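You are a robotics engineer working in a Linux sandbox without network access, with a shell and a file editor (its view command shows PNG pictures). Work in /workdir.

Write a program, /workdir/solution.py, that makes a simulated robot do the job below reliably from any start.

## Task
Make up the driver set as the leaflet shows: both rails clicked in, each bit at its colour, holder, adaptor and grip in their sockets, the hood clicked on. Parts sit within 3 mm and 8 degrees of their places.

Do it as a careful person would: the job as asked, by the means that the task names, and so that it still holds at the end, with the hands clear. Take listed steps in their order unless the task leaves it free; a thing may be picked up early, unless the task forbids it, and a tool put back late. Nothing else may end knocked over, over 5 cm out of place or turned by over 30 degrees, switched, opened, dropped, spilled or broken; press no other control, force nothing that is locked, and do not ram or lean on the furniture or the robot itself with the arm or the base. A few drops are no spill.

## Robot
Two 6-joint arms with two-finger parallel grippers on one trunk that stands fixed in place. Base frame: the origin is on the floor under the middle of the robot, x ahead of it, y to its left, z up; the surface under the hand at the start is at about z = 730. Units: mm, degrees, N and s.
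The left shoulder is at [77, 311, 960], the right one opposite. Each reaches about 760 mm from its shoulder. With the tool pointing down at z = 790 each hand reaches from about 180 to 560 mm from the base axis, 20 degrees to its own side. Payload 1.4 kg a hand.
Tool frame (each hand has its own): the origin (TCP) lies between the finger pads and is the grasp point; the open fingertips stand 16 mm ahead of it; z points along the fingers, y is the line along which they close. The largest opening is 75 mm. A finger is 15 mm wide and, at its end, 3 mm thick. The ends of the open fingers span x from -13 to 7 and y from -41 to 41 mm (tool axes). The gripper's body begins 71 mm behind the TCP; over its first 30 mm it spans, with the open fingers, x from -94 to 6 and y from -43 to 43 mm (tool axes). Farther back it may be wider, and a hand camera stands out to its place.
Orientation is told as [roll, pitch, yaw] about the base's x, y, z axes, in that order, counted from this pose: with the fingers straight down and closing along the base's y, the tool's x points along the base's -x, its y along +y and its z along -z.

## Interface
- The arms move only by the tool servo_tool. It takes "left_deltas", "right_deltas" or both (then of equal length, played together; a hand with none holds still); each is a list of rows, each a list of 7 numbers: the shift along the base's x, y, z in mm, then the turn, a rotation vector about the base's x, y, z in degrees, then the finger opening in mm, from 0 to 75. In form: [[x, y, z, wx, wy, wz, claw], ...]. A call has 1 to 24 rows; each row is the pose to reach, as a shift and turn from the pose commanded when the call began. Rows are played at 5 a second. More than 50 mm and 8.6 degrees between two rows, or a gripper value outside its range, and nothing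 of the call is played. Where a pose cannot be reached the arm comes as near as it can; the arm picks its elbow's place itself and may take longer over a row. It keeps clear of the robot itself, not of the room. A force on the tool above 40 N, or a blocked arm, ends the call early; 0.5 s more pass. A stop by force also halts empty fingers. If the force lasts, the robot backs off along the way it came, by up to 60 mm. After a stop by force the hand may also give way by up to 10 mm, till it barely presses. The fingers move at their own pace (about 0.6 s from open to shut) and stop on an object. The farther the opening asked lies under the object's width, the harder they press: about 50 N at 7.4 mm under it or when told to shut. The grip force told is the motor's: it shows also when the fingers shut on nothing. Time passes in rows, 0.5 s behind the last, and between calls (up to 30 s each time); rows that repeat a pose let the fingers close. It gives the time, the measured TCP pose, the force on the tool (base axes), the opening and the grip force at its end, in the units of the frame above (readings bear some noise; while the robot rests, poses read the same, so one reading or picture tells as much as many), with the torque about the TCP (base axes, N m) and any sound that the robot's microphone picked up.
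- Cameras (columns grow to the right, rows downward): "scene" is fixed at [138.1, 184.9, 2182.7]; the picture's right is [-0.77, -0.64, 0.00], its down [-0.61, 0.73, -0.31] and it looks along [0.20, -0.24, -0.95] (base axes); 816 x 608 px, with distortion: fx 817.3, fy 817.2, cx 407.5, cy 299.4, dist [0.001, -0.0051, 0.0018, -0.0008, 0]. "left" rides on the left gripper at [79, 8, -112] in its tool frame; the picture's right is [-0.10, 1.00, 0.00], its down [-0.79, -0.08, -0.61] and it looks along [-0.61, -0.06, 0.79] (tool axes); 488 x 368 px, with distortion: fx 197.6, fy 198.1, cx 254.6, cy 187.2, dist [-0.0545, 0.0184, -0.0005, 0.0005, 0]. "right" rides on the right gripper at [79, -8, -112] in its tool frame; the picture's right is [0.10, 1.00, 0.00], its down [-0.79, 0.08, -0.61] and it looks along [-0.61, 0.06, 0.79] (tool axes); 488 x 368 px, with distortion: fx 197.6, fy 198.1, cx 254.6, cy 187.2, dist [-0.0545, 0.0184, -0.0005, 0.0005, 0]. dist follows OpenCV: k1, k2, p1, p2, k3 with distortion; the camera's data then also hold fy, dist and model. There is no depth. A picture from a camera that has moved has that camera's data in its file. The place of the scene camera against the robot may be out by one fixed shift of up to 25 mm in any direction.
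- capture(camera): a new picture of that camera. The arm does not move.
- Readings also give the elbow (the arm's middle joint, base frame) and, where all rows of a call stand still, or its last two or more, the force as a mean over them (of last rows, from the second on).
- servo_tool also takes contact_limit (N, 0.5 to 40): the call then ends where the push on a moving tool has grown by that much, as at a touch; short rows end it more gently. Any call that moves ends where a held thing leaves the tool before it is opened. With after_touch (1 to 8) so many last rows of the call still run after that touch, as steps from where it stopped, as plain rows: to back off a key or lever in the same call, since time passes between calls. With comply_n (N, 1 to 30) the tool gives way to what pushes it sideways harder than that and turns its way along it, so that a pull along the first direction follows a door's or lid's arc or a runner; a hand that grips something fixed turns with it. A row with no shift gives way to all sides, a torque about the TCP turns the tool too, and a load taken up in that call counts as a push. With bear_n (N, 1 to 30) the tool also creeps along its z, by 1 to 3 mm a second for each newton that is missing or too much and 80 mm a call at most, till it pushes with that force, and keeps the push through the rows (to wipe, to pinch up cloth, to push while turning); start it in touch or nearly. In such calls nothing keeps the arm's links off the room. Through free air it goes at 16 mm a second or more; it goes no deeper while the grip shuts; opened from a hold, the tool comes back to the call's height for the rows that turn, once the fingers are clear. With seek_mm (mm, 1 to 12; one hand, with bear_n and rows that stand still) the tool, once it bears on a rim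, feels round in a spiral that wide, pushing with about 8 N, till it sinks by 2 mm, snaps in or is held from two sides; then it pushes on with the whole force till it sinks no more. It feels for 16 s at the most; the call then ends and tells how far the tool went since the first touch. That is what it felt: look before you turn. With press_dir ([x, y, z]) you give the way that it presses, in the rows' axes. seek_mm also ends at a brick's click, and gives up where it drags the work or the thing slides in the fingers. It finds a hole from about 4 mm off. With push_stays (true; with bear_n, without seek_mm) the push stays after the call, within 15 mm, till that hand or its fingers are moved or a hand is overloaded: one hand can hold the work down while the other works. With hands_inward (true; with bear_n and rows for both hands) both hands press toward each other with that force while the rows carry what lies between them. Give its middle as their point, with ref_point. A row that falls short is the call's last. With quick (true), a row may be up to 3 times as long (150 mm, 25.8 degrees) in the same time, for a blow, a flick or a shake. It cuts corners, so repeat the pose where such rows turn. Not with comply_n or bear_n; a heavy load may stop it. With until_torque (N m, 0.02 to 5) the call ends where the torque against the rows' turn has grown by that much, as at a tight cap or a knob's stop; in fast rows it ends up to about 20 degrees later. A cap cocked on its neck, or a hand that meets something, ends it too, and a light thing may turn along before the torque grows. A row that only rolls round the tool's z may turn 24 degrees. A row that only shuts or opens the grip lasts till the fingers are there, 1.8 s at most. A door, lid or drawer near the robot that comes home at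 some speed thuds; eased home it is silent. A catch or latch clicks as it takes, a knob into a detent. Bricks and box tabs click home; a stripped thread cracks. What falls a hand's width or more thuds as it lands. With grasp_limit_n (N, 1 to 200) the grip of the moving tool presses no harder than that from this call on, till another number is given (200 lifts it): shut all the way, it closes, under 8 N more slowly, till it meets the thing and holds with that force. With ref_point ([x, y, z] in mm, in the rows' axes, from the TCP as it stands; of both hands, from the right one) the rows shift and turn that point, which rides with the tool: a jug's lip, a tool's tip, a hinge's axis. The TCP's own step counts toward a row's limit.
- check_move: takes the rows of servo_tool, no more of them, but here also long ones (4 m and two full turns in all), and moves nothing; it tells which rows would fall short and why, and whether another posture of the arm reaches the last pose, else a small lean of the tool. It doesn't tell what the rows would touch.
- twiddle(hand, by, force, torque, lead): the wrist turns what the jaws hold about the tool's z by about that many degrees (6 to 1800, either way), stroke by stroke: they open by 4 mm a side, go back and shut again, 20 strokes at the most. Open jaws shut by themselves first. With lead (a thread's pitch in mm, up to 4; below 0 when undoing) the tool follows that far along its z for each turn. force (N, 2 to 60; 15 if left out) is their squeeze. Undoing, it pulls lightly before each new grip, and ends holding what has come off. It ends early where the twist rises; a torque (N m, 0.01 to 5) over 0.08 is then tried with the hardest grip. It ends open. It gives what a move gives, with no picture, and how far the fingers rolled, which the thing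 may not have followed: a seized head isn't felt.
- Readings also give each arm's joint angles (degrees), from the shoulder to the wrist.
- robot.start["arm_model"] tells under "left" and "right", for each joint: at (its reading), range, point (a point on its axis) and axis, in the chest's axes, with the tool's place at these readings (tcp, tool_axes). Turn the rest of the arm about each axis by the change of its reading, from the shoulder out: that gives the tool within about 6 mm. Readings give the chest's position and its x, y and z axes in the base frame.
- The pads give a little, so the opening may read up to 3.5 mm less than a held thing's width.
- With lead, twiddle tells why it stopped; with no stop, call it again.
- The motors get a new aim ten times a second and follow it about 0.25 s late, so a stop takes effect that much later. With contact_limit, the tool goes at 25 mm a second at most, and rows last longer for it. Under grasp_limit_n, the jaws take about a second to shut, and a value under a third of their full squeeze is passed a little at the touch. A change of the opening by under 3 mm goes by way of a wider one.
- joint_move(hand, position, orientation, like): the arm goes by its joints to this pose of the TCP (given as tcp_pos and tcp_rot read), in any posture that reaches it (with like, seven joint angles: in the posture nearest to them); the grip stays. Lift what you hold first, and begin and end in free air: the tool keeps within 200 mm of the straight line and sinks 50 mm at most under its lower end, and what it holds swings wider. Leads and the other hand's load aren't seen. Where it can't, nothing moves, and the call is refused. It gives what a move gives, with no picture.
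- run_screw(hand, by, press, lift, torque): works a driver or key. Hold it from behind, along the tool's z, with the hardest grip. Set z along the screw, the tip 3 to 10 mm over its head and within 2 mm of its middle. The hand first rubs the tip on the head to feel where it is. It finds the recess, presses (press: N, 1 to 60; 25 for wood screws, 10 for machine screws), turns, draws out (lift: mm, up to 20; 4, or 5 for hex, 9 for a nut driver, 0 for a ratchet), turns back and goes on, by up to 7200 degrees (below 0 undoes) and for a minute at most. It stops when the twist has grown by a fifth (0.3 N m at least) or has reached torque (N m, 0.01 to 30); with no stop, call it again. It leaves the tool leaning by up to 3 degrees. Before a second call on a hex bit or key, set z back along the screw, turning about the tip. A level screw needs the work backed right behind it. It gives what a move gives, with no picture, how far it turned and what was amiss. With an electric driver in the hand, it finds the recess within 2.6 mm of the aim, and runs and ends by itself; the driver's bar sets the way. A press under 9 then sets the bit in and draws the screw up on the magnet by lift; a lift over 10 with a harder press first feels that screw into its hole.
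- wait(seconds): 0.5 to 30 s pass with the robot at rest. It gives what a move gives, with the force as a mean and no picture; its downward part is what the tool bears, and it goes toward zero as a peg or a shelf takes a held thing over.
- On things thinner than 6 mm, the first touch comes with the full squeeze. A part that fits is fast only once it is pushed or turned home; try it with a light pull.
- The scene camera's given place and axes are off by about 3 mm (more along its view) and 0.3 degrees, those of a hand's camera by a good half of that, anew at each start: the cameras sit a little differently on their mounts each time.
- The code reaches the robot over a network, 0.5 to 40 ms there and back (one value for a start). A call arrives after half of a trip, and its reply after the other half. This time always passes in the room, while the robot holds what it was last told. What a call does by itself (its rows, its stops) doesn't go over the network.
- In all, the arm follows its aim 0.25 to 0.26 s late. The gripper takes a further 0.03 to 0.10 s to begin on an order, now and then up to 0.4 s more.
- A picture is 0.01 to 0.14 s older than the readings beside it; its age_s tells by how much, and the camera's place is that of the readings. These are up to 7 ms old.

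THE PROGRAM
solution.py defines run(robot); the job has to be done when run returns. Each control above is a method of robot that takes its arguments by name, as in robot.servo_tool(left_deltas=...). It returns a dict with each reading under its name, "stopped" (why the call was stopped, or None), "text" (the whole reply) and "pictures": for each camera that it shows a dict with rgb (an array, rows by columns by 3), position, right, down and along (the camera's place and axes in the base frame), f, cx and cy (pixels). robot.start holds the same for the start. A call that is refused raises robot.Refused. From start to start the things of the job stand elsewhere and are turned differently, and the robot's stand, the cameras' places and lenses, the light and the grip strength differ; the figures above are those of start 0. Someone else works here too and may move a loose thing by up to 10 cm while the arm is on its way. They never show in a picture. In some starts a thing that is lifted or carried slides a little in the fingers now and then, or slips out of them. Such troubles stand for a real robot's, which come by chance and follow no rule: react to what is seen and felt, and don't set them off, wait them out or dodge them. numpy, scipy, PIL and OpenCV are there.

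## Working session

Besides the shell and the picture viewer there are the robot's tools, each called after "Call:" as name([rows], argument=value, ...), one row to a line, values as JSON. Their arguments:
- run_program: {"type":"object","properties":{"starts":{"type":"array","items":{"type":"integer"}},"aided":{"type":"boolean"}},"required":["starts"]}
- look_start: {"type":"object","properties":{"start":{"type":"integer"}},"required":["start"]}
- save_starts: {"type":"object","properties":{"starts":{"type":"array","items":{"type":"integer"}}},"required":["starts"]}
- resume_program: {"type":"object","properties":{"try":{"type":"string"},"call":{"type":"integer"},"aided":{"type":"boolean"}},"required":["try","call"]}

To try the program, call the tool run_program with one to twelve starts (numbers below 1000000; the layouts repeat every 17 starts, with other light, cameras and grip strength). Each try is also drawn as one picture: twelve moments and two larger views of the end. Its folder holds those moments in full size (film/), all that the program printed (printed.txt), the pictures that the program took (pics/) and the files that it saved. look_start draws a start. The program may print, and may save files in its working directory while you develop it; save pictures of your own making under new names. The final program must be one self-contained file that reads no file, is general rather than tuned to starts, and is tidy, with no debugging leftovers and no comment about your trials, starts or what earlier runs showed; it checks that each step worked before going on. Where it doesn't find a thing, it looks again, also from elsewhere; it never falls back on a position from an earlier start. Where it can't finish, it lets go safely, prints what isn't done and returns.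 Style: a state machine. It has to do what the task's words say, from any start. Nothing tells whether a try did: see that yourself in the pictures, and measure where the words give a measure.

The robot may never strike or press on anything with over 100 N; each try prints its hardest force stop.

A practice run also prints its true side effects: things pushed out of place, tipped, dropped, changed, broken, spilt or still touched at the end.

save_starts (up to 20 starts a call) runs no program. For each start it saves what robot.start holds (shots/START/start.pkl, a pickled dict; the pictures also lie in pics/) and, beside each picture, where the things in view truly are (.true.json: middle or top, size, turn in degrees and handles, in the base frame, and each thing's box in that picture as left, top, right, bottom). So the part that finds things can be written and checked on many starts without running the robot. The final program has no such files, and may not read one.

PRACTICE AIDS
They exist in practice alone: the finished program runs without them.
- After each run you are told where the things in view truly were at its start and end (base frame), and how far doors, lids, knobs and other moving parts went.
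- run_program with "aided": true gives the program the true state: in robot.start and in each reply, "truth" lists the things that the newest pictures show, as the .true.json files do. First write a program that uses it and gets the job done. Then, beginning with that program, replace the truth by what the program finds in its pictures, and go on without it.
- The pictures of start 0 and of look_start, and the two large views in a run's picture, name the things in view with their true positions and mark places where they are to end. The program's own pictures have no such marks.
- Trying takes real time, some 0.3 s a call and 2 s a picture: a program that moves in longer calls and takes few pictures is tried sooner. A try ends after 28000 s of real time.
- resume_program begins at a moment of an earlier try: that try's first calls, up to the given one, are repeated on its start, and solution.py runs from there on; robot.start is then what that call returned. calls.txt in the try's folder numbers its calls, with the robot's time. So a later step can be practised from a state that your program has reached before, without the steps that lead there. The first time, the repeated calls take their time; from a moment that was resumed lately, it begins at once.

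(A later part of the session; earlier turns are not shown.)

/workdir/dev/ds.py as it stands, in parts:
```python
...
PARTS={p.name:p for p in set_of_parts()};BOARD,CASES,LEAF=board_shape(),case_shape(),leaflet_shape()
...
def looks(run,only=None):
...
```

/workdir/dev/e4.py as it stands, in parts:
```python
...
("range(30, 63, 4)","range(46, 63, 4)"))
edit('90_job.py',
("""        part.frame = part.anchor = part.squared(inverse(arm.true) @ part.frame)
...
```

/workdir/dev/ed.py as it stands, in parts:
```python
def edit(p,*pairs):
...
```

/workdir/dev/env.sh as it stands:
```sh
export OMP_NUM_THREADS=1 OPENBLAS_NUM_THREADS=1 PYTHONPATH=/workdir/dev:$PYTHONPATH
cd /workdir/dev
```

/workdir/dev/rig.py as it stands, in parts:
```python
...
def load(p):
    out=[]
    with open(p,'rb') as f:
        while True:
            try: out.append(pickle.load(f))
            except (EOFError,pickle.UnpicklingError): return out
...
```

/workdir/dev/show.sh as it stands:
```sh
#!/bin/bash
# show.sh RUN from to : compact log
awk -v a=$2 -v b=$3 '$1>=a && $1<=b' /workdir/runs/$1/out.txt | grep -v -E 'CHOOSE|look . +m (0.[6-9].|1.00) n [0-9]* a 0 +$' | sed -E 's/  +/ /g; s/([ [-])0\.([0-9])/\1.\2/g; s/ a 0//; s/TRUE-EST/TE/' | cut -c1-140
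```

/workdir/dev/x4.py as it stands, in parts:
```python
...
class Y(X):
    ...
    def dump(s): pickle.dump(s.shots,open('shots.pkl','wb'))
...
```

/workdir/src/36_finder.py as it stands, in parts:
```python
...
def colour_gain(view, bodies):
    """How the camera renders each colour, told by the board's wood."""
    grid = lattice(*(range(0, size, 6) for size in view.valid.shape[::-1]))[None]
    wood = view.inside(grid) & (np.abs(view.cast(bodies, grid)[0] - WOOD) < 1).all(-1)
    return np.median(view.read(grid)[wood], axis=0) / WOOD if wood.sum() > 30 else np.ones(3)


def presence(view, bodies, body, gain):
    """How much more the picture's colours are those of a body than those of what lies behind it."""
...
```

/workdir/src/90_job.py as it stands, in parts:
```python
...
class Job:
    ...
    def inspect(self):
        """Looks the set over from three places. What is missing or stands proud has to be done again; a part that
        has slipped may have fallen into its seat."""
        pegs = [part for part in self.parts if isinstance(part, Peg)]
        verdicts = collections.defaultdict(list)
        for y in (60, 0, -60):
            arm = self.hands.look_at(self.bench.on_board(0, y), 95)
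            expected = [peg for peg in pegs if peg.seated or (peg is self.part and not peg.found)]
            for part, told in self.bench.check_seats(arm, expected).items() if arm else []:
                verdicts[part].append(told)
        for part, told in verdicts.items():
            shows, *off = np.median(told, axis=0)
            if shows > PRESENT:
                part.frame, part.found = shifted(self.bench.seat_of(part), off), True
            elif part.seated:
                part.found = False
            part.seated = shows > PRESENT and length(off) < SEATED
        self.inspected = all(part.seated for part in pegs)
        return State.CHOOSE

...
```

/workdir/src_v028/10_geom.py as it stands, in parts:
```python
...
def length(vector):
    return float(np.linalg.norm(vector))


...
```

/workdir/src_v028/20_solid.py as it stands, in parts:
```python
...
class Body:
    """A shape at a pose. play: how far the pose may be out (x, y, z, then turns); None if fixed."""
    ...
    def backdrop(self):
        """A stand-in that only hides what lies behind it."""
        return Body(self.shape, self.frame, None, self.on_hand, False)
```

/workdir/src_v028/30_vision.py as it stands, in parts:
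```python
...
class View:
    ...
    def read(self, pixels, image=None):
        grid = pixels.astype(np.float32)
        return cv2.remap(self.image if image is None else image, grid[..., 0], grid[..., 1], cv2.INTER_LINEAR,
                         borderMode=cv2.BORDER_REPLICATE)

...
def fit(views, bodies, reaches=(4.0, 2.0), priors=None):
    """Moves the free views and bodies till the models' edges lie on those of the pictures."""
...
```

Call:
run_program(starts=[76,93,82,83,80,73,72,75,68,99], aided=true)

```text
start 76: the program ran to its end; ended at 833 s after 530 calls; force stops 0; side effects: none; picture: runs/034_start76/film.png
truly, at the start (base frame, mm): red collar bit middle [510.0, 180.0, 765.0], turned -90.0 degrees; orange collar bit middle [450.0, 140.0, 765.0], turned -90.0 degrees; yellow collar bit middle [510.0, 100.0, 765.0], turned -90.0 degrees; green collar bit middle [450.0, 220.0, 765.0], turned -90.0 degrees; blue collar bit middle [450.0, 100.0, 765.0], turned -90.0 degrees; purple collar bit middle [510.0, 140.0, 765.0], turned -90.0 degrees; pink collar bit middle [450.0, 180.0, 765.0], turned -90.0 degrees; white collar bit middle [510.0, 220.0, 765.0], turned -90.0 degrees; silver bit holder middle [435.0, -315.0, 767.0], turned -90.0 degrees; gold socket adaptor middle [457.0, -231.0, 762.0], turned -36.0 degrees; stubby grip middle [379.0, -408.0, 765.0], turned 50.0 degrees; bit rail middle [673.0, -21.0, 738.0], turned -92.0 degrees; bit rail middle [605.0, -118.0, 747.0], turned -56.0 degrees; clear hood middle [530.0, -335.0, 770.0], turned -90.0 degrees; driver case middle [470.0, -80.0, 749.0], turned -90.0 degrees; driver set board middle [510.0, -80.0, 742.0], turned -90.0 degrees
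truly, at the end (base frame, mm): red collar bit middle [476.0, -1.0, 773.0], turned 148.0 degrees; orange collar bit middle [476.0, -23.0, 773.0], turned -93.0 degrees; yellow collar bit middle [476.0, -45.0, 773.0], turned -90.0 degrees; green collar bit middle [476.0, -67.0, 773.0], turned -152.0 degrees; blue collar bit middle [476.0, -95.0, 773.0], turned -88.0 degrees; purple collar bit middle [476.0, -117.0, 773.0], turned -29.0 degrees; pink collar bit middle [476.0, -139.0, 773.0], turned -90.0 degrees; white collar bit middle [476.0, -161.0, 773.0], turned -30.0 degrees; silver bit holder middle [453.0, -21.0, 773.0], turned -30.0 degrees; gold socket adaptor middle [452.0, -81.0, 768.0], turned 17.0 degrees; stubby grip middle [453.0, -141.0, 771.0], turned 120.0 degrees; bit rail middle [476.0, -128.0, 753.0], turned -90.0 degrees; bit rail middle [477.0, -34.0, 753.0], turned 90.0 degrees; clear hood middle [464.0, -81.0, 776.0], turned 90.0 degrees; blue plug middle [458.0, 622.0, 736.0], turned -90.0 degrees; driver case middle [469.0, -81.0, 749.0], turned -90.0 degrees
The set is made up.

start 93: the program ran to its end; ended at 953 s after 621 calls; force stops 0; side effects: none; picture: runs/034_start93/film.png
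truly, at the start (base frame, mm): red collar bit middle [510.0, 180.0, 765.0], turned -90.0 degrees; orange collar bit middle [450.0, 140.0, 765.0], turned -90.0 degrees; yellow collar bit middle [510.0, 100.0, 765.0], turned -90.0 degrees; green collar bit middle [450.0, 220.0, 765.0], turned -90.0 degrees; blue collar bit middle [450.0, 100.0, 765.0], turned -90.0 degrees; purple collar bit middle [510.0, 140.0, 765.0], turned -90.0 degrees; pink collar bit middle [450.0, 180.0, 765.0], turned -90.0 degrees; white collar bit middle [510.0, 220.0, 765.0], turned -90.0 degrees; silver bit holder middle [435.0, -315.0, 767.0], turned -90.0 degrees; gold socket adaptor middle [457.0, -231.0, 762.0], turned -36.0 degrees; stubby grip middle [379.0, -408.0, 765.0], turned 50.0 degrees; bit rail middle [673.0, -21.0, 738.0], turned -92.0 degrees; bit rail middle [605.0, -118.0, 747.0], turned -56.0 degrees; clear hood middle [530.0, -335.0, 770.0], turned -90.0 degrees; driver case middle [470.0, -80.0, 749.0], turned -90.0 degrees; driver set board middle [510.0, -80.0, 742.0], turned -90.0 degrees
truly, at the end (base frame, mm): red collar bit middle [476.0, 0.0, 773.0], turned 149.0 degrees; orange collar bit middle [477.0, -22.0, 773.0], turned -29.0 degrees; yellow collar bit middle [476.0, -44.0, 773.0], turned -30.0 degrees; green collar bit middle [476.0, -66.0, 773.0], turned -91.0 degrees; blue collar bit middle [476.0, -94.0, 773.0], turned -90.0 degrees; purple collar bit middle [476.0, -116.0, 773.0], turned -31.0 degrees; pink collar bit middle [476.0, -138.0, 773.0], turned -31.0 degrees; white collar bit middle [476.0, -160.0, 773.0], turned -150.0 degrees; silver bit holder middle [452.0, -20.0, 773.0], turned 151.0 degrees; gold socket adaptor middle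 [452.0, -80.0, 768.0], turned 17.0 degrees; stubby grip middle [453.0, -140.0, 771.0], turned 97.0 degrees; bit rail middle [476.0, -127.0, 753.0], turned 90.0 degrees; bit rail middle [476.0, -33.0, 753.0], turned 90.0 degrees; clear hood middle [464.0, -80.0, 776.0], turned 90.0 degrees; blue plug middle [458.0, 622.0, 736.0], turned -90.0 degrees; driver case middle [469.0, -80.0, 749.0], turned -90.0 degrees
The set is made up.

start 82: the program ran to its end; ended at 943 s after 578 calls; force stops 0; side effects: none; picture: runs/034_start82/film.png
truly, at the start (base frame, mm): red collar bit middle [560.0, 130.0, 765.0], turned -90.0 degrees; orange collar bit middle [500.0, 90.0, 765.0], turned -90.0 degrees; yellow collar bit middle [560.0, 50.0, 765.0], turned -90.0 degrees; green collar bit middle [500.0, 170.0, 765.0], turned -90.0 degrees; blue collar bit middle [500.0, 50.0, 765.0], turned -90.0 degrees; purple collar bit middle [560.0, 90.0, 765.0], turned -90.0 degrees; pink collar bit middle [500.0, 130.0, 765.0], turned -90.0 degrees; white collar bit middle [560.0, 170.0, 765.0], turned -90.0 degrees; silver bit holder middle [485.0, -365.0, 767.0], turned -90.0 degrees; gold socket adaptor middle [469.0, -262.0, 762.0], turned -38.0 degrees; stubby grip middle [478.0, -485.0, 765.0], turned -172.0 degrees; bit rail middle [728.0, -113.0, 738.0], turned -99.0 degrees; bit rail middle [591.0, -157.0, 747.0], turned -91.0 degrees; clear hood middle [609.0, -332.0, 770.0], turned -14.0 degrees; blue plug middle [508.0, 572.0, 736.0], turned -90.0 degrees; slip printer middle [675.0, 640.0, 794.0], turned -90.0 degrees
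truly, at the end (base frame, mm): red collar bit middle [526.0, -50.0, 773.0], turned -149.0 degrees; orange collar bit middle [526.0, -72.0, 773.0], turned -30.0 degrees; yellow collar bit middle [526.0, -94.0, 773.0], turned -30.0 degrees; green collar bit middle [526.0, -116.0, 773.0], turned -29.0 degrees; blue collar bit middle [526.0, -144.0, 773.0], turned -90.0 degrees; purple collar bit middle [526.0, -166.0, 773.0], turned -90.0 degrees; pink collar bit middle [526.0, -188.0, 773.0], turned -89.0 degrees; white collar bit middle [526.0, -210.0, 773.0], turned -92.0 degrees; silver bit holder middle [502.0, -70.0, 773.0], turned -28.0 degrees; gold socket adaptor middle [502.0, -130.0, 768.0], turned -28.0 degrees; stubby grip middle [503.0, -189.0, 771.0], turned -43.0 degrees; bit rail middle [526.0, -177.0, 753.0], turned -90.0 degrees; bit rail middle [526.0, -83.0, 753.0], turned -90.0 degrees; clear hood middle [514.0, -130.0, 776.0], turned 90.0 degrees; blue plug middle [508.0, 572.0, 736.0], turned -90.0 degrees; driver case middle [519.0, -130.0, 749.0], turned -90.0 degrees
The set is made up.

start 83: the program ran to its end; ended at 786 s after 527 calls; force stops 0; side effects: none; picture: runs/034_start83/film.png
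truly, at the start (base frame, mm): red collar bit middle [510.0, 130.0, 765.0], turned -90.0 degrees; orange collar bit middle [450.0, 90.0, 765.0], turned -90.0 degrees; yellow collar bit middle [510.0, 50.0, 765.0], turned -90.0 degrees; green collar bit middle [450.0, 170.0, 765.0], turned -90.0 degrees; blue collar bit middle [450.0, 50.0, 765.0], turned -90.0 degrees; purple collar bit middle [510.0, 90.0, 765.0], turned -90.0 degrees; pink collar bit middle [450.0, 130.0, 765.0], turned -90.0 degrees; white collar bit middle [510.0, 170.0, 765.0], turned -90.0 degrees; silver bit holder middle [435.0, -365.0, 767.0], turned -90.0 degrees; gold socket adaptor middle [477.0, -288.0, 762.0], turned -147.0 degrees; stubby grip middle [390.0, -457.0, 765.0], turned 102.0 degrees; bit rail middle [643.0, -64.0, 747.0], turned -132.0 degrees; bit rail middle [663.0, -157.0, 743.0], turned 104.0 degrees; clear hood middle [596.0, -366.0, 770.0], turned 66.0 degrees; driver case middle [470.0, -130.0, 749.0], turned -90.0 degrees; driver set board middle [510.0, -130.0, 742.0], turned -90.0 degrees
truly, at the end (base frame, mm): red collar bit middle [477.0, -50.0, 773.0], turned -30.0 degrees; orange collar bit middle [477.0, -72.0, 773.0], turned -89.0 degrees; yellow collar bit middle [477.0, -94.0, 773.0], turned -30.0 degrees; green collar bit middle [477.0, -116.0, 773.0], turned -30.0 degrees; blue collar bit middle [477.0, -144.0, 773.0], turned -30.0 degrees; purple collar bit middle [477.0, -166.0, 773.0], turned -29.0 degrees; pink collar bit middle [477.0, -188.0, 773.0], turned -30.0 degrees; white collar bit middle [477.0, -210.0, 773.0], turned -30.0 degrees; silver bit holder middle [453.0, -70.0, 773.0], turned -30.0 degrees; gold socket adaptor middle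 [453.0, -130.0, 768.0], turned 143.0 degrees; stubby grip middle [454.0, -190.0, 771.0], turned 71.0 degrees; bit rail middle [477.0, -83.0, 753.0], turned -90.0 degrees; bit rail middle [477.0, -177.0, 753.0], turned -90.0 degrees; clear hood middle [465.0, -130.0, 776.0], turned 90.0 degrees; blue plug middle [458.0, 572.0, 736.0], turned -90.0 degrees; driver case middle [470.0, -130.0, 749.0], turned -90.0 degrees
The set is made up.

start 80: the program ran to its end; ended at 1011 s after 717 calls; force stops 0; side effects: none; picture: runs/034_start80/film.png
truly, at the start (base frame, mm): red collar bit middle [560.0, 280.0, 765.0], turned -90.0 degrees; orange collar bit middle [500.0, 240.0, 765.0], turned -90.0 degrees; yellow collar bit middle [560.0, 200.0, 765.0], turned -90.0 degrees; green collar bit middle [500.0, 320.0, 765.0], turned -90.0 degrees; blue collar bit middle [500.0, 200.0, 765.0], turned -90.0 degrees; purple collar bit middle [560.0, 240.0, 765.0], turned -90.0 degrees; pink collar bit middle [500.0, 280.0, 765.0], turned -90.0 degrees; white collar bit middle [560.0, 320.0, 765.0], turned -90.0 degrees; silver bit holder middle [485.0, -215.0, 767.0], turned -90.0 degrees; gold socket adaptor middle [463.0, -152.0, 762.0], turned 39.0 degrees; stubby grip middle [535.0, -356.0, 765.0], turned -14.0 degrees; bit rail middle [689.0, 104.0, 747.0], turned -113.0 degrees; bit rail middle [686.0, -68.0, 747.0], turned 32.0 degrees; clear hood middle [637.0, -237.0, 770.0], turned 179.0 degrees; blue plug middle [508.0, 722.0, 736.0], turned -90.0 degrees
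truly, at the end (base frame, mm): red collar bit middle [526.0, 100.0, 773.0], turned -90.0 degrees; orange collar bit middle [526.0, 78.0, 773.0], turned -90.0 degrees; yellow collar bit middle [527.0, 56.0, 773.0], turned -90.0 degrees; green collar bit middle [527.0, 34.0, 773.0], turned -153.0 degrees; blue collar bit middle [527.0, 6.0, 773.0], turned -29.0 degrees; purple collar bit middle [527.0, -16.0, 773.0], turned -90.0 degrees; pink collar bit middle [527.0, -38.0, 773.0], turned 150.0 degrees; white collar bit middle [526.0, -60.0, 773.0], turned -151.0 degrees; silver bit holder middle [502.0, 80.0, 773.0], turned -150.0 degrees; gold socket adaptor middle [503.0, 20.0, 768.0], turned 140.0 degrees; stubby grip middle [503.0, -40.0, 771.0], turned 55.0 degrees; bit rail middle [526.0, 67.0, 753.0], turned 90.0 degrees; bit rail middle [527.0, -27.0, 753.0], turned 90.0 degrees; clear hood middle [514.0, 20.0, 776.0], turned -90.0 degrees; blue plug middle [508.0, 722.0, 736.0], turned -90.0 degrees
The set is made up.

start 73: the program ran to its end; ended at 845 s after 565 calls; force stops 0; side effects: none; picture: runs/034_start73/film.png
truly, at the start (base frame, mm): red collar bit middle [560.0, 180.0, 765.0], turned -90.0 degrees; orange collar bit middle [500.0, 140.0, 765.0], turned -90.0 degrees; yellow collar bit middle [560.0, 100.0, 765.0], turned -90.0 degrees; green collar bit middle [500.0, 220.0, 765.0], turned -90.0 degrees; blue collar bit middle [500.0, 100.0, 765.0], turned -90.0 degrees; purple collar bit middle [560.0, 140.0, 765.0], turned -90.0 degrees; pink collar bit middle [500.0, 180.0, 765.0], turned -90.0 degrees; white collar bit middle [560.0, 220.0, 765.0], turned -90.0 degrees; silver bit holder middle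 [485.0, -315.0, 767.0], turned -90.0 degrees; gold socket adaptor middle [386.0, -280.0, 752.0], turned 68.0 degrees; stubby grip middle [440.0, -424.0, 765.0], turned -9.0 degrees; bit rail middle [674.0, -15.0, 747.0], turned 30.0 degrees; bit rail middle [667.0, -236.0, 747.0], turned -88.0 degrees; clear hood middle [576.0, -318.0, 770.0], turned -105.0 degrees; blue plug middle [508.0, 622.0, 736.0], turned -90.0 degrees; slip printer middle [675.0, 690.0, 794.0], turned -90.0 degrees
truly, at the end (base frame, mm): red collar bit middle [526.0, 0.0, 773.0], turned -91.0 degrees; orange collar bit middle [526.0, -22.0, 773.0], turned -90.0 degrees; yellow collar bit middle [526.0, -44.0, 773.0], turned -90.0 degrees; green collar bit middle [526.0, -66.0, 773.0], turned -151.0 degrees; blue collar bit middle [526.0, -94.0, 773.0], turned -150.0 degrees; purple collar bit middle [526.0, -116.0, 773.0], turned -150.0 degrees; pink collar bit middle [526.0, -138.0, 773.0], turned -150.0 degrees; white collar bit middle [526.0, -160.0, 773.0], turned -150.0 degrees; silver bit holder middle [502.0, -20.0, 773.0], turned -30.0 degrees; gold socket adaptor middle [502.0, -80.0, 768.0], turned 140.0 degrees; stubby grip middle [503.0, -140.0, 771.0], turned -99.0 degrees; bit rail middle [526.0, -33.0, 753.0], turned 90.0 degrees; bit rail middle [526.0, -127.0, 753.0], turned -90.0 degrees; clear hood middle [514.0, -80.0, 776.0], turned -90.0 degrees; blue plug middle [508.0, 622.0, 736.0], turned -90.0 degrees
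The set is made up.

start 72: the program ran to its end; ended at 706 s after 471 calls; force stops 0; side effects: none; picture: runs/034_start72/film.png
truly, at the start (base frame, mm): red collar bit middle [510.0, 180.0, 765.0], turned -90.0 degrees; orange collar bit middle [450.0, 140.0, 765.0], turned -90.0 degrees; yellow collar bit middle [510.0, 100.0, 765.0], turned -90.0 degrees; green collar bit middle [450.0, 220.0, 765.0], turned -90.0 degrees; blue collar bit middle [450.0, 100.0, 765.0], turned -90.0 degrees; purple collar bit middle [510.0, 140.0, 765.0], turned -90.0 degrees; pink collar bit middle [450.0, 180.0, 765.0], turned -90.0 degrees; white collar bit middle [510.0, 220.0, 765.0], turned -90.0 degrees; silver bit holder middle [435.0, -315.0, 767.0], turned -90.0 degrees; gold socket adaptor middle [405.0, -264.0, 762.0], turned -170.0 degrees; stubby grip middle [365.0, -507.0, 740.0], turned 1.0 degrees; bit rail middle [570.0, -20.0, 747.0], turned -90.0 degrees; bit rail middle [639.0, -223.0, 747.0], turned 40.0 degrees; clear hood middle [503.0, -445.0, 770.0], turned 83.0 degrees; driver case middle [470.0, -80.0, 749.0], turned -90.0 degrees; driver set board middle [510.0, -80.0, 742.0], turned -90.0 degrees
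truly, at the end (base frame, mm): red collar bit middle [476.0, 0.0, 773.0], turned 151.0 degrees; orange collar bit middle [476.0, -22.0, 773.0], turned -91.0 degrees; yellow collar bit middle [476.0, -44.0, 773.0], turned -91.0 degrees; green collar bit middle [476.0, -66.0, 773.0], turned -151.0 degrees; blue collar bit middle [476.0, -94.0, 773.0], turned -88.0 degrees; purple collar bit middle [476.0, -116.0, 773.0], turned -29.0 degrees; pink collar bit middle [476.0, -138.0, 773.0], turned -30.0 degrees; white collar bit middle [476.0, -160.0, 773.0], turned -149.0 degrees; silver bit holder middle [452.0, -20.0, 773.0], turned -30.0 degrees; gold socket adaptor middle [452.0, -80.0, 768.0], turned -95.0 degrees; stubby grip middle [453.0, -140.0, 771.0], turned -15.0 degrees; bit rail middle [476.0, -33.0, 753.0], turned -90.0 degrees; bit rail middle [476.0, -127.0, 753.0], turned 91.0 degrees; clear hood middle [464.0, -80.0, 776.0], turned -90.0 degrees; slip printer middle [625.0, 690.0, 794.0], turned -90.0 degrees; driver case middle [469.0, -80.0, 749.0], turned -90.0 degrees
The set is made up.

start 75: the program ran to its end; ended at 993 s after 655 calls; force stops 1, the hardest at 40 N; side effects: none; picture: runs/034_start75/film.png
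truly, at the start (base frame, mm): red collar bit middle [510.0, 280.0, 765.0], turned -90.0 degrees; orange collar bit middle [450.0, 240.0, 765.0], turned -90.0 degrees; yellow collar bit middle [510.0, 200.0, 765.0], turned -90.0 degrees; green collar bit middle [450.0, 320.0, 765.0], turned -90.0 degrees; blue collar bit middle [450.0, 200.0, 765.0], turned -90.0 degrees; purple collar bit middle [510.0, 240.0, 765.0], turned -90.0 degrees; pink collar bit middle [450.0, 280.0, 765.0], turned -90.0 degrees; white collar bit middle [510.0, 320.0, 765.0], turned -90.0 degrees; silver bit holder middle [435.0, -215.0, 767.0], turned -90.0 degrees; gold socket adaptor middle [413.0, -173.0, 762.0], turned -117.0 degrees; stubby grip middle [437.0, -410.0, 740.0], turned -2.0 degrees; bit rail middle [644.0, 75.0, 747.0], turned 66.0 degrees; bit rail middle [620.0, -106.0, 747.0], turned 58.0 degrees; clear hood middle [587.0, -283.0, 770.0], turned -46.0 degrees; driver case middle [470.0, 20.0, 749.0], turned -90.0 degrees; driver set board middle [510.0, 20.0, 742.0], turned -90.0 degrees
truly, at the end (base frame, mm): red collar bit middle [477.0, 100.0, 773.0], turned 90.0 degrees; orange collar bit middle [477.0, 78.0, 773.0], turned 90.0 degrees; yellow collar bit middle [477.0, 56.0, 773.0], turned 150.0 degrees; green collar bit middle [477.0, 34.0, 773.0], turned -90.0 degrees; blue collar bit middle [476.0, 6.0, 773.0], turned -90.0 degrees; purple collar bit middle [477.0, -16.0, 773.0], turned 152.0 degrees; pink collar bit middle [476.0, -38.0, 773.0], turned -87.0 degrees; white collar bit middle [476.0, -60.0, 773.0], turned -89.0 degrees; silver bit holder middle [452.0, 80.0, 773.0], turned -29.0 degrees; gold socket adaptor middle [452.0, 20.0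, 768.0], turned 153.0 degrees; stubby grip middle [453.0, -40.0, 771.0], turned -43.0 degrees; bit rail middle [476.0, 67.0, 753.0], turned 90.0 degrees; bit rail middle [476.0, -27.0, 753.0], turned 90.0 degrees; clear hood middle [464.0, 20.0, 776.0], turned 90.0 degrees; blue plug middle [458.0, 722.0, 736.0], turned -90.0 degrees
The set is made up.

start 68: the program ran to its end; ended at 785 s after 506 calls; force stops 0; side effects: none; picture: runs/034_start68/film.png
truly, at the start (base frame, mm): red collar bit middle [560.0, 130.0, 765.0], turned -90.0 degrees; orange collar bit middle [500.0, 90.0, 765.0], turned -90.0 degrees; yellow collar bit middle [560.0, 50.0, 765.0], turned -90.0 degrees; green collar bit middle [500.0, 170.0, 765.0], turned -90.0 degrees; blue collar bit middle [500.0, 50.0, 765.0], turned -90.0 degrees; purple collar bit middle [560.0, 90.0, 765.0], turned -90.0 degrees; pink collar bit middle [500.0, 130.0, 765.0], turned -90.0 degrees; white collar bit middle [560.0, 170.0, 765.0], turned -90.0 degrees; silver bit holder middle [485.0, -365.0, 767.0], turned -90.0 degrees; gold socket adaptor middle [499.0, -265.0, 762.0], turned 141.0 degrees; stubby grip middle [502.0, -405.0, 765.0], turned -43.0 degrees; bit rail middle [679.0, -61.0, 747.0], turned 165.0 degrees; bit rail middle [694.0, -204.0, 747.0], turned 148.0 degrees; clear hood middle [657.0, -386.0, 770.0], turned -97.0 degrees; driver case middle [520.0, -130.0, 749.0], turned -90.0 degrees; driver set board middle [560.0, -130.0, 742.0], turned -90.0 degrees
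truly, at the end (base frame, mm): red collar bit middle [526.0, -50.0, 773.0], turned -150.0 degrees; orange collar bit middle [526.0, -72.0, 773.0], turned -90.0 degrees; yellow collar bit middle [526.0, -94.0, 773.0], turned -30.0 degrees; green collar bit middle [526.0, -116.0, 773.0], turned -150.0 degrees; blue collar bit middle [526.0, -144.0, 773.0], turned -30.0 degrees; purple collar bit middle [526.0, -166.0, 773.0], turned -30.0 degrees; pink collar bit middle [526.0, -188.0, 773.0], turned -30.0 degrees; white collar bit middle [526.0, -210.0, 773.0], turned 19.0 degrees; silver bit holder middle [502.0, -69.0, 773.0], turned -92.0 degrees; gold socket adaptor middle [502.0, -130.0, 768.0], turned -151.0 degrees; stubby grip middle [502.0, -190.0, 771.0], turned 47.0 degrees; bit rail middle [526.0, -83.0, 753.0], turned -90.0 degrees; bit rail middle [526.0, -177.0, 753.0], turned -90.0 degrees; clear hood middle [514.0, -130.0, 776.0], turned 90.0 degrees; blue plug middle [508.0, 572.0, 736.0], turned -90.0 degrees; driver case middle [519.0, -130.0, 749.0], turned -90.0 degrees
The set is made up.

start 99: the program ran to its end; ended at 1554 s after 900 calls; force stops 0; side effects: none; picture: runs/034_start99/film.png
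truly, at the start (base frame, mm): red collar bit middle [560.0, 130.0, 765.0], turned -90.0 degrees; orange collar bit middle [500.0, 90.0, 765.0], turned -90.0 degrees; yellow collar bit middle [560.0, 50.0, 765.0], turned -90.0 degrees; green collar bit middle [500.0, 170.0, 765.0], turned -90.0 degrees; blue collar bit middle [500.0, 50.0, 765.0], turned -90.0 degrees; purple collar bit middle [560.0, 90.0, 765.0], turned -90.0 degrees; pink collar bit middle [500.0, 130.0, 765.0], turned -90.0 degrees; white collar bit middle [560.0, 170.0, 765.0], turned -90.0 degrees; silver bit holder middle [485.0, -365.0, 767.0], turned -90.0 degrees; gold socket adaptor middle [469.0, -262.0, 762.0], turned -38.0 degrees; stubby grip middle [478.0, -485.0, 765.0], turned -172.0 degrees; bit rail middle [728.0, -113.0, 738.0], turned -99.0 degrees; bit rail middle [591.0, -157.0, 747.0], turned -91.0 degrees; clear hood middle [609.0, -332.0, 770.0], turned -14.0 degrees; driver case middle [520.0, -130.0, 749.0], turned -90.0 degrees; driver set board middle [560.0, -130.0, 742.0], turned -90.0 degrees
truly, at the end (base frame, mm): red collar bit middle [526.0, -50.0, 773.0], turned -139.0 degrees; orange collar bit middle [526.0, -72.0, 773.0], turned -30.0 degrees; yellow collar bit middle [526.0, -94.0, 773.0], turned -89.0 degrees; green collar bit middle [526.0, -116.0, 773.0], turned -30.0 degrees; blue collar bit middle [526.0, -144.0, 773.0], turned -90.0 degrees; purple collar bit middle [526.0, -166.0, 773.0], turned -90.0 degrees; pink collar bit middle [526.0, -188.0, 773.0], turned -90.0 degrees; white collar bit middle [526.0, -210.0, 773.0], turned 90.0 degrees; silver bit holder middle [502.0, -70.0, 773.0], turned -149.0 degrees; gold socket adaptor middle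 [502.0, -130.0, 768.0], turned -28.0 degrees; stubby grip middle [503.0, -190.0, 771.0], turned -77.0 degrees; bit rail middle [526.0, -177.0, 753.0], turned -90.0 degrees; bit rail middle [526.0, -83.0, 753.0], turned -90.0 degrees; clear hood middle [514.0, -130.0, 776.0], turned 90.0 degrees; blue plug middle [508.0, 572.0, 736.0], turned -90.0 degrees; driver case middle [519.0, -130.0, 749.0], turned -90.0 degrees
The set is made up.
```

```bash
cd /workdir; . dev/env.sh; cat sm.py | head -30; python3 sm.py 034 | cut -c1-900
```

```text
import sys,glob,re,collections
for d in sorted(glob.glob('/workdir/runs/%s_start*'%sys.argv[1])):
    L=open(d+'/out.txt').read().splitlines();ev=[];cur='';per=collections.OrderedDict();last=0
    for l in L:
        w=l.split()
        if len(w)<2: continue
        n=int(w[0])
        if w[1].isupper() and w[1] not in('SETBACK','END'):
            per[cur]=per.get(cur,0)+n-last;last=n
            if w[1] not in ('CHOOSE',): cur=w[2][:4]
            if w[1] in('FIND','BACK_OFF','SET_DOWN','DRAW_IN','INSPECT','EXAMINE'): ev.append('%d:%s.%s'%(n,w[1][:4],w[2][:3]))
        elif w[1]=='SETBACK': ev.append('%d:!%s'%(n,' '.join(w[2:])[:34]))
        elif w[1] in('slid','doubt'): ev.append('%d:%s.%s'%(n,w[1],w[2][:3]))
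        elif 'LOST' in l: ev.append('%d:LOST'%n)
    out=[]
    for e in ev:
        k=e.split(':',1)[1]
        if out and out[-1][1]==k: out[-1][2]+=1
        else: out.append([e,k,1])
    print(d.split('_')[-1],L[-1],'|',' '.join('%s%d'%(k,v) for k,v in per.items() if k));print('   ',' '.join(e+('*%d'%c if c>1 else '') for e,k,c in out))
start68 506 END cpu 84 real 954 | None24 rail93 red31 oran37 yell22 gree26 blue25 purp23 pink21 whit83 hold24 adap24 grip24 hood47
    26:doubt.rai 39:SET_.rai 50:doubt.rai*2 85:SET_.rai 97:doubt.rai 161:slid.ora 316:SET_.whi*2 457:INSP.hoo 463:DRAW.hoo 465:doubt.hoo 471:LOST 473:doubt.hoo*2
start72 471 END cpu 79 real 874 | None23 hood39 rail55 red31 oran25 yell29 gree32 blue36 purp23 pink32 whit37 hold30 adap34 grip43
    23:FIND.hoo 28:doubt.rai*2 122:slid.ora 244:slid.pur 317:INSP.whi 365:slid.ada 401:slid.gri 401:SET_.gri 432:INSP.hoo 441:doubt.hoo
start73 565 END cpu 94 real 1021 | None23 adap53 rail144 red30 oran29 yell29 gree30 blue37 purp25 pink23 whit51 hold25 grip22 hood42
    23:FIND.ada 43:doubt.rai 53:SET_.rai 63:doubt.rai*2 126:!the jaws hold the rail by its edge 131:doubt.rai*2 146:slid.rai 149:SET_.rai 160:doubt.rai 225:slid.ora 282:slid.gre 521:INSP.hoo 528:doubt.hoo*2
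start75 655 END cpu 104 real 1197 | None23 rail112 red33 oran55 yell76 gree45 blue57 purp34 pink31 whit36 hold33 adap32 grip51 hood35
    25:doubt.rai 36:!the jaws hold the rail by its edge 38:DRAW.rai 43:doubt.rai*4 93:!stopped in row 1 (right hand): the 98:doubt.rai 106:!stopped in row 10 (right hand): th 108:!the jaws are empty 109:FIND.rai 113:doubt.rai 121:slid.rai 148:slid.red*2 203:BACK.ora 242:BACK.yel*2 387:BACK.blu 583:SET_.gri 618:INSP.hoo 628:doubt.hoo
start76 530 END cpu 109 real 1052 | None23 rail156 grip50 red26 oran22 yell28 gree30 blue25 purp25 pink20 whit28 hold30 adap34 hood31
    23:FIND.rai 25:FIND.gri 52:doubt.rai 65:SET_.rai 76:doubt.rai 86:SET_.rai 98:doubt.rai*2 132:slid.rai 135:SET_.rai 143:!the hand fell short*2 149:FIND.rai 150:!the hand fell short 156:doubt.rai 169:SET_.rai 182:doubt.rai 190:slid.rai 289:slid.gre*2 370:slid.pin 497:INSP.hoo 503:doubt.hoo*2
start80 717 END cpu 103 real 1287 | None23 grip56 rail126 hood192 red35 oran26 yell26 gree31 blue27 purp26 pink40 whit31 hold38 adap38
    23:FIND.gri 36:doubt.hoo 44:DRAW.rai 48:doubt.rai*3 76:SET_.rai 87:doubt.rai*2 123:doubt.hoo 133:SET_.rai 142:FIND.hoo 146:doubt.rai 215:slid.ora 353:slid.pin 525:INSP.hoo 535:doubt.hoo 576:BACK.hoo*7
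start82 578 END cpu 157 real 1177 | None23 rail139 whit102 red25 oran28 yell23 gree31 blue29 purp26 pink21 hold24 adap24 grip47 hood34
    15:doubt.ada 23:FIND.rai 25:doubt.hoo 25:FIND.whi 47:doubt.ada 80:doubt.rai 92:slid.rai 94:SET_.rai 104:doubt.rai 127:BACK.rai 145:doubt.rai 160:SET_.rai 172:doubt.rai 181:SET_.rai 192:doubt.rai 256:slid.ora 302:slid.gre 407:SET_.whi 427:slid.whi 483:slid.ada 519:BACK.gri 542:INSP.hoo 548:doubt.hoo*2
start83 527 END cpu 99 real 982 | None23 rail110 red27 oran33 yell32 gree32 blue25 purp25 pink21 whit30 hold27 adap43 grip53 hood44
    25:doubt.rai 53:EXAM.rai 55:doubt.rai*3 69:!the jaws are empty 71:FIND.rai 75:doubt.rai 99:slid.rai 102:SET_.rai 114:doubt.rai 208:slid.yel 238:slid.gre 439:SET_.gri 481:INSP.hoo 489:doubt.hoo
start93 621 END cpu 113 real 1173 | None23 rail127 grip74 adap27 red32 oran53 yell27 gree29 blue28 purp28 pink25 whit30 hold39 hood77
    23:FIND.rai 25:FIND.gri 46:doubt.rai 59:slid.rai 62:SET_.rai 73:doubt.rai*2 111:slid.rai*2 114:SET_.rai 126:doubt.rai 137:SET_.rai 148:doubt.rai 154:doubt.ada 169:FIND.ada 215:SET_.ora 352:slid.pur 440:slid.hol 506:BACK.gri*2 542:INSP.hoo 550:doubt.hoo 567:SET_.hoo 581:doubt.hoo
start99 900 END cpu 204 real 1761 | None23 rail145 adap51 hood64 red283 oran30 yell56 gree32 blue30 purp27 pink24 whit73 hold28 grip32
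    23:FIND.rai 25:doubt.hoo 25:FIND.ada 29:doubt.hoo 39:FIND.hoo 43:doubt.rai 56:slid.rai 56:SET_.rai 66:doubt.rai*2 110:slid.rai 110:SET_.rai 121:doubt.rai 129:SET_.rai 141:doubt.rai 149:SET_.rai 161:doubt.rai 256:slid.yel 264:BACK.yel 313:doubt.ada 425:SET_.whi 451:slid.whi 451:SET_.whi 487:doubt.hoo 487:FIND.hoo 499:slid.hol 587:INSP.hoo 593:doubt.hoo 593:FIND.red 603:doubt.red 603:FIND.red*2 696:BACK.red 714:INSP.hoo 722:doubt.hoo 722:FIND.red*2 820:slid.red 831:BACK.red 853:INSP.hoo 861:doubt.hoo*2
```

```bash
cd /workdir; . dev/env.sh; ./show.sh 034_start99 585 740 | grep -v -E 'align|trimmed|check (ora|yel|gre|blu|pur|pin|whi|hol|ada|gri)|SURVEY' | head -90; ./show.sh 034_start99 185 220 | grep -v -E 'align|trimmed' | head -30
```

```text
587 INSPECT hood right
589 check red bit [.86 -.22 .12 .19] 14.40 .60
591 check red bit [.44 -.32 -.10 -.12] 13.10 .76
593 doubt hood 312.00 .86
593 found hood [88.7 -202.1 30.3] [-.01 .00 1.00] .94 .84 False False
593 check red bit [1.7 -.39 .18 -.22] 21.60 .76
593 FIND red bit right
601 found red bit [36.2 126.6 6.1] [-1.00 .00 .00] 1.14 .52 False False
601 ends red bit .07 .48 .42 21.10 21.70
601 APPROACH red bit right
601 pick right l24 t-15 False [30.5]
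603 doubt red bit 31.00 .07
603 FIND red bit right
671 FIND red bit right
674 found red bit [4.8 80.7 33.7] [-.00 .01 1.00] .35 .87 False False
674 APPROACH red bit right
674 pick left l49 t0 True [87.9]
678 GRASP red bit left
683 shut 10.40 [27.2 -.00 33.2]
685 look l m .93 n 614 held .49 TE [1.17 -3.0 -.91] tilt 0/0
685 lifted 10.40
685 CARRY red bit left
685 way 1.56 seat l49 t0 [73.4]
687 look l m .91 n 538 held .52 TE [1.6 -2.7 -1.42] tilt 0/0
688 LINE_UP red bit left
689 look l m .92 n 675 held .54 TE [1.39 -2.5 -1.04] tilt 1/1
693 look l m .90 n 666 held .45 TE [1.48 -2.7 -.99] tilt 0/1
694 dip -> [.34 -.20 12.0 .64 -.03 .14]
694 SLIP_IN red bit left
696 look l m .92 n 655 held .36 TE [1.20 -2.3 -.51] tilt 1/1
696 push 5 2 .00 -> [.98 -1.49 12.7 -.62 -.02 .17] [.20 .40 5.9] 
696 BACK_OFF red bit left
698 LINE_UP red bit left
699 look l m .91 n 658 held .39 TE [1.39 -2.4 -.61] tilt 1/1
703 look l m .89 n 658 held .39 TE [1.14 -2.6 -.34] tilt 0/0
706 dip -> [.41 -.95 13.7 .01 -.00 .32]
706 SLIP_IN red bit left
708 look l m .91 n 681 held .42 TE [1.14 -1.9 -.75] tilt 0/0
708 push 5 2 .00 -> [-.55 1.38 4.9 -.01 -.01 .33] [-.80 .10 2.9] 
710 look l m .90 n 687 held .54 TE [.93 -1.9 -.36] tilt 0/0
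710 push 5.40 3 .00 -> [-.28 1.42 .49 -.05 .02 .35] [-4.0 2.8 6.4] 
710 LET_GO red bit left
714 check red bit [2.3 .20 -.13 -.05] 33.40 .78
714 INSPECT hood left
718 check red bit [.86 -.24 .18 .53] 15.10 .62
720 check red bit [.58 .36 .21 -.07] 12.90 .61
722 doubt hood 313.00 .86
722 found hood [88.7 -202.2 30.3] [-.01 .01 1.00] .91 .84 False False
722 check red bit [1.8 .16 .13 -.10] 21.60 .83
722 FIND red bit left
188 GRASP red bit left
192 shut 10.40 [22.6 .00 32.1]
194 look l m .96 n 440 held .70 TE [1.32 -.19 -.33] tilt 1/1
194 lifted 10.40
194 CARRY red bit left
194 way .55 seat l38 t0 [54.2]
196 look l m .86 n 781 held .61 TE [.46 -.51 -.11] tilt 1/1
197 LINE_UP red bit left
198 look l m .88 n 877 held .47 TE [.96 -.67 -.34] tilt 0/0
206 look l m .87 n 866 held .50 TE [.49 -.82 -.33] tilt 0/0
207 dip -> [.40 -.13 13.0 -.17 .16 -.19]
207 SLIP_IN red bit left
209 look l m .88 n 829 held .43 TE [.79 -.17 .62] tilt 0/0
209 push 5 2 .00 -> [-.65 .86 2.6 .14 .23 -.13] [-.80 2.2 2.1] 
211 look l m .88 n 823 held .45 TE [.66 -.24 .22] tilt 0/0
211 push 3.05 3 .00 -> [-.39 .91 -.05 .04 -.01 -.07] [-.40 2.2 7.5] 
211 LET_GO red bit left
215 check red bit [2.2 .15 .22 -.48] 28.20 .91
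215 APPROACH orange bit left
215 pick right l40 t0 True [38.5]
220 GRASP orange bit right
```

```bash
cd /workdir; . dev/env.sh; cat > t79.py <<'EOF'
# seat checks: present vs absent
from ds import *
import re,pickle
rows=[]
for d in sorted(glob.glob('/workdir/runs/03[04]*')):
    run=d.split('/')[-1];L=open(d+'/out.txt').read().splitlines()
    ns=sorted({int(l.split()[0]) for l in L if ' check ' in l});insp={int(l.split()[0]) for l in L if ' INSPECT ' in l}
    for s,v,B,K,T in looks(run,ns):
        isI=any(0<s['n']-i<=6 for i in insp)
        if not isI and s['n']%2: continue
        names=[p[0] for p in s['parts']];gain=colour_gain(v,B+K)
        for name,p in PARTS.items():
            if not isinstance(p,Peg): continue
            seat=B[1].frame@p.seat;k=K[names.index(name)] if name in names else None
            there=k is not None and length(k.frame[:3,3]-seat[:3,3])<4
            if k is None or (not there and isI): continue
            if there: seat=k.frame
            others=[b.backdrop() for b in B+K if b is not k];trial=Body(p.shape,seat,np.array([1,1,3,2,2,2]))
            fit([v],others+[trial],(4.,2.,1.5))
            if trial.seen>12: rows.append((run,s['n'],name,there,isI,presence(v,others,trial,gain),trial.match,trial.seen))
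pickle.dump(rows,open('checks.pkl','wb'))
EOF
time python3 t79.py; python3 - <<'EOF'
import pickle,numpy as np,collections
R=pickle.load(open('checks.pkl','rb'))
for name in dict.fromkeys(r[2] for r in R):
    a=np.array([r[5]+r[6] for r in R if r[2]==name and not r[3]] or [0]);p=np.array([r[5]+r[6] for r in R if r[2]==name and r[3]])
    G=collections.defaultdict(list)
    for r in R:
        if r[2]==name and r[4]: G[r[0],r[1]//12].append(r[5]+r[6])
    print('%-11s'%name,'absent',len(a),np.percentile(a,(50,90,100)).round(2),'present',len(p),np.percentile(p,(0,5,50)).round(2))
EOF
```

```text
red bit     absent 13 [-1.49 -0.63 -0.48] present 120 [0.33 1.03 2.03]
orange bit  absent 21 [-1.21 -0.76 -0.68] present 125 [1.2  1.91 2.52]
yellow bit  absent 31 [-1.37 -0.76 -0.35] present 123 [1.64 2.   2.55]
green bit   absent 37 [-1.25 -0.72 -0.53] present 131 [1.28 1.66 2.13]
blue bit    absent 45 [-1.38 -1.14 -0.72] present 120 [1.48 1.63 2.06]
purple bit  absent 46 [-1.33 -0.83 -0.58] present 118 [1.54 1.97 2.32]
holder      absent 65 [-0.15  0.32  0.65] present 81 [0.78 0.89 1.73]
adaptor     absent 87 [-0.38  0.34  0.66] present 72 [1.84 1.97 2.45]
pink bit    absent 48 [-1.18 -0.77  0.42] present 110 [1.82 2.   2.47]
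white bit   absent 48 [-0.48  0.    0.46] present 91 [1.07 1.56 2.24]
grip        absent 97 [-0.15  0.41  0.84] present 65 [1.19 1.27 1.8 ]
real	0m57.727s
user	0m56.249s
sys	0m1.879s
```

```bash
cd /workdir; python3 - <<'EOF'
import glob,re,collections,numpy as np
G=collections.defaultdict(list)
for d in sorted(glob.glob('runs/02[89]*')+glob.glob('runs/03[04]*')):
    cur=None
    for l in open(d+'/out.txt'):
        w=l.split()
        if len(w)<2: continue
        if w[1].isupper(): cur=int(w[0]) if w[1]=='INSPECT' else None
        if cur and w[1]=='check': G[d[5:],cur,w[2]].append(float(l.split('[')[1].split()[0]))
rows=sorted((np.mean(sorted(v)[-2:]),k,v) for k,v in G.items())
for r in rows[:45]:
    if r[0]>0: print('%.2f'%r[0],r[1],r[2])
EOF
```

```text
0.74 ('028_start30', 456, 'grip') [0.81, 0.66]
0.82 ('029_start38', 1179, 'grip') [0.88, 0.77]
0.89 ('028_start21', 513, 'grip') [0.86, 0.91, 0.72]
0.89 ('029_start47', 1160, 'grip') [0.78, 0.94, 0.84]
0.91 ('028_start25', 487, 'grip') [0.97, 0.84, 0.71]
0.98 ('029_start34', 1283, 'red') [0.69, 1.27]
0.99 ('028_start0', 568, 'red') [0.88, -0.09, 1.09]
1.02 ('029_start38', 1179, 'holder') [0.54, 1.09, 0.96]
1.06 ('028_start21', 513, 'holder') [0.51, 1.08, 1.04]
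1.06 ('028_start46', 462, 'green') [0.94, 1.19, 0.94]
1.06 ('029_start36', 865, 'red') [0.95, 1.18]
1.07 ('028_start0', 568, 'blue') [0.97, 0.9, 1.18]
1.08 ('028_start65', 521, 'red') [0.84, 1.32]
1.08 ('028_start30', 456, 'holder') [0.52, 1.19, 0.98]
1.10 ('028_start24', 548, 'holder') [0.5, 1.22, 0.98]
1.10 ('028_start24', 548, 'green') [1.0, 1.11, 1.1]
1.10 ('028_start31', 471, 'red') [0.87, 0.65, 1.34]
1.10 ('029_start41', 804, 'green') [1.16, 1.05, 0.86]
1.13 ('028_start22', 519, 'red') [1.01, 1.25]
1.14 ('028_start0', 568, 'grip') [1.18, 1.1, 0.68]
1.15 ('028_start25', 487, 'blue') [1.06, 1.24, 0.99]
1.17 ('028_start65', 521, 'blue') [0.89, 1.02, 1.31]
1.19 ('028_start25', 487, 'holder') [1.22, 1.16, 1.03]
1.20 ('029_start36', 865, 'green') [1.03, 1.37, 0.82]
1.21 ('028_start46', 462, 'red') [1.22, 1.19, 1.19]
1.21 ('029_start36', 865, 'grip') [1.29, 1.07, 1.13]
1.22 ('029_start36', 865, 'blue') [0.64, 1.24, 1.2]
1.23 ('028_start22', 519, 'grip') [1.24, 1.23, 0.68]
1.23 ('028_start25', 487, 'red') [1.14, 1.33]
1.23 ('029_start34', 1283, 'blue') [0.91, 1.06, 1.41]
1.25 ('028_start65', 521, 'grip') [1.25, 1.24, 0.76]
1.25 ('029_start41', 804, 'holder') [0.45, 1.38, 1.11]
1.25 ('028_start25', 408, 'blue') [1.07, 1.34, 1.16]
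1.25 ('028_start46', 462, 'blue') [1.0, 1.25, 1.26]
1.27 ('028_start24', 548, 'red') [1.37, 1.16, 0.89]
1.27 ('028_start22', 519, 'blue') [0.81, 1.09, 1.45]
1.27 ('029_start41', 804, 'grip') [1.28, 1.26, 0.66]
1.27 ('029_start43', 1022, 'red') [1.26, 1.27, 1.27]
1.27 ('028_start46', 462, 'grip') [1.31, 1.24, 1.17]
1.28 ('034_start99', 587, 'red') [0.86, 0.44, 1.7]
1.29 ('028_start0', 568, 'green') [0.76, 1.23, 1.34]
1.29 ('030_start52', 412, 'holder') [0.94, 1.4, 1.18]
1.29 ('028_start31', 471, 'blue') [0.87, 1.09, 1.5]
1.31 ('028_start0', 568, 'purple') [1.28, 1.14, 1.33]
```

```bash
cd /workdir; . dev/env.sh; python3 - <<'EOF'
from ed import edit
edit('90_job.py',
('''            shows, *off = np.median(told, axis=0)
''','''            shows, *off = np.mean(sorted(told, key=lambda values: values[0])[-2:], axis=0)      # the two plainest
'''))
EOF
./show.sh 034_start80 535 717 | grep -v -E 'align|trimmed' | head -120
```

```text
535 doubt hood 150.00 .80
535 found hood [118.2 -256.1 30.2] [-.00 -.00 1.00] 1.31 .80 False False
535 GRASP hood right
545 shut 57.50 [25.1 .00 46.1]
547 look r m 1.00 n 118 held .71 TE [-2.9 -.35 -.89] tilt 1/1
547 lifted 57.50
547 CARRY hood right
547 way .39 seat l35 t0 [41.9]
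549 look r m .85 n 556 held .71 TE [-.26 -2.8 .07] tilt 0/0
550 LINE_UP hood right
551 look r m .71 n 697 held .53 TE [.25 -3.5 .69] tilt 1/0
560 look r m .72 n 631 held .50 TE [.37 -3.7 1.18] tilt 0/1
565 look r m .71 n 674 held .50 TE [.26 -4.1 .86] tilt 0/1
572 dip -> [-.52 -.16 5.6 -.10 -.48 .11]
572 CLICK_IN hood right
574 look r m .69 n 701 held .49 TE [.33 -3.7 .64] tilt 1/1
574 push 6.10 2 .00 -> [.22 1.38 4.5 .94 .12 -.01] [-7.6 -4.9 3.6] 
576 look r m .74 n 705 held .51 TE [.43 -3.4 .81] tilt 1/1
576 push 2 3 .00 -> [.04 2.0 4.3 .82 .35 -.24] [-6.7 -5.0 4.2] 
576 BACK_OFF hood right
578 LINE_UP hood right
579 look r m .77 n 702 held .53 TE [-.17 -4.0 .79] tilt 1/1
588 look r m .72 n 599 held .56 TE [.28 -3.9 .23] tilt 0/1
590 dip -> [.56 .40 7.3 .14 -.23 -.11]
590 CLICK_IN hood right
592 look r m .68 n 695 held .51 TE [.22 -3.8 .34] tilt 1/1
592 push 7.83 2 .00 -> [.64 1.6 4.8 .86 -.16 -.41] [1.6 -.40 6.3] 
594 look r m .69 n 697 held .51 TE [.91 -3.9 .87] tilt 1/1
594 push 2 3 .00 -> [.86 1.5 5.3 .64 .05 -.24] [-5.5 -3.7 4.4] 
594 BACK_OFF hood right
596 LINE_UP hood right
597 look r m .71 n 695 held .48 TE [.78 -4.4 .45] tilt 1/1
600 look r m .71 n 620 held .54 TE [.70 -4.1 1.13] tilt 1/1
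602 dip -> [-.39 -.47 5.8 .80 .23 -.21]
602 CLICK_IN hood right
604 look r m .71 n 693 held .50 TE [.82 -4.3 .81] tilt 1/1
604 push 6.28 2 .00 -> [1.12 -1.04 5.3 .53 .02 -.31] [-7.4 -4.7 4.9] 
606 look r m .71 n 697 held .52 TE [.84 -4.5 .83] tilt 1/1
606 push 2 3 .00 -> [1.12 -.91 5.3 .51 .03 -.33] [-7.6 -5.1 5.5] 
606 BACK_OFF hood right
608 CARRY hood right
608 way .41 seat l35 t0 [39.7]
611 look r m .81 n 545 held .76 TE [.73 -3.4 .44] tilt 1/1
612 LINE_UP hood right
613 look r m .70 n 687 held .48 TE [.80 -4.7 1.03] tilt 1/1
616 look r m .72 n 635 held .53 TE [.76 -4.3 .42] tilt 0/1
625 dip -> [.79 -1.9 6.5 -.50 -.67 .07]
625 CLICK_IN hood right
627 look r m .67 n 696 held .54 TE [.54 -4.2 .84] tilt 1/1
627 push 7.04 2 .00 -> [.62 1.17 5.3 .34 -.42 .12] [-2.2 -.70 4.7] 
629 look r m .71 n 700 held .53 TE [.89 -4.6 .53] tilt 1/1
629 push 2 3 .00 -> [.17 1.7 4.6 .60 -.19 -.15] [-7.4 -4.7 4.4] 
629 BACK_OFF hood right
631 LINE_UP hood right
632 look r m .71 n 705 held .53 TE [1.07 -4.7 .44] tilt 1/1
638 look r m .72 n 692 held .56 TE [.88 -5.0 .92] tilt 1/1
643 dip -> [-.15 1.06 7.4 .36 -.17 .05]
643 CLICK_IN hood right
645 look r m .70 n 705 held .52 TE [.72 -4.5 .97] tilt 1/1
645 push 7.93 2 .00 -> [1.7 1.23 5.1 .42 -.37 -.02] [-2.2 -1.8 4.4] 
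647 look r m .70 n 704 held .54 TE [.78 -4.6 .97] tilt 1/1
647 push 2 3 .00 -> [1.7 1.28 5.1 .40 -.40 -.02] [-8.7 -4.0 3.7] 
647 BACK_OFF hood right
649 LINE_UP hood right
650 look r m .70 n 700 held .51 TE [1.45 -4.4 .70] tilt 1/1
659 look r m .71 n 670 held .60 TE [1.28 -5.3 .57] tilt 1/1
662 dip -> [-.42 -.25 4.5 .12 -.60 -.00]
662 CLICK_IN hood right
664 look r m .69 n 698 held .54 TE [1.21 -5.0 .68] tilt 1/1
664 push 5.01 2 .00 -> [-.22 .57 5.4 .34 -.14 -.08] [-8.0 -4.4 4.7] 
666 look r m .70 n 700 held .54 TE [.99 -5.3 .62] tilt 1/0
666 push 2 3 .00 -> [-.01 .84 5.5 .26 .00 -.09] [-2.8 -1.6 4.0] 
666 BACK_OFF hood right
668 CARRY hood right
668 way .42 seat l35 t0 [39.2]
671 look r m .78 n 554 held .73 TE [1.44 -3.7 1.10] tilt 2/1
672 LINE_UP hood right
673 look r m .65 n 694 held .53 TE [.48 -4.8 .92] tilt 0/1
679 look r m .72 n 640 held .53 TE [1.00 -5.0 1.19] tilt 0/1
685 dip -> [.85 -.17 7.3 -.54 -.61 -.07]
685 CLICK_IN hood right
687 look r m .70 n 697 held .55 TE [.88 -5.1 .90] tilt 2/1
687 push 7.83 2 .00 -> [.23 .85 4.2 1.13 .01 -.50] [-2.4 -1.5 5.4] 
689 look r m .69 n 690 held .47 TE [.92 -5.3 .89] tilt 2/1
689 push 2 3 .00 -> [.13 .97 4.2 1.09 .10 -.43] [-7.3 -3.4 4.0] 
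689 BACK_OFF hood right
691 LINE_UP hood right
692 look r m .71 n 686 held .51 TE [.83 -5.1 .68] tilt 2/1
701 look r m .72 n 647 held .57 TE [.80 -4.4 .56] tilt 1/2
705 look r m .76 n 612 held .58 TE [1.6 -4.5 .59] tilt 1/2
707 dip -> [-1.00 .32 4.7 -.31 -1.14 .19]
707 CLICK_IN hood right
709 look r m .65 n 708 held .58 TE [.84 -4.7 1.01] tilt 0/1
709 push 5.22 2 .00 -> [.49 .51 3.1 .11 -.57 -.58] [-4.3 -2.5 3.3] 
710 press 6 0 [1.10 1.7 6.4] 
711 press 10 0 [3.8 3.8 12.3] snap
711 LET_GO hood right
715 FINISH hood right
717 END cpu 103 real 1287
```

```bash
cd /workdir; . dev/env.sh; python3 ds.py 034_start80 '[547,549,565,674,705]' 1.8 2
```

```text
(no output)
```

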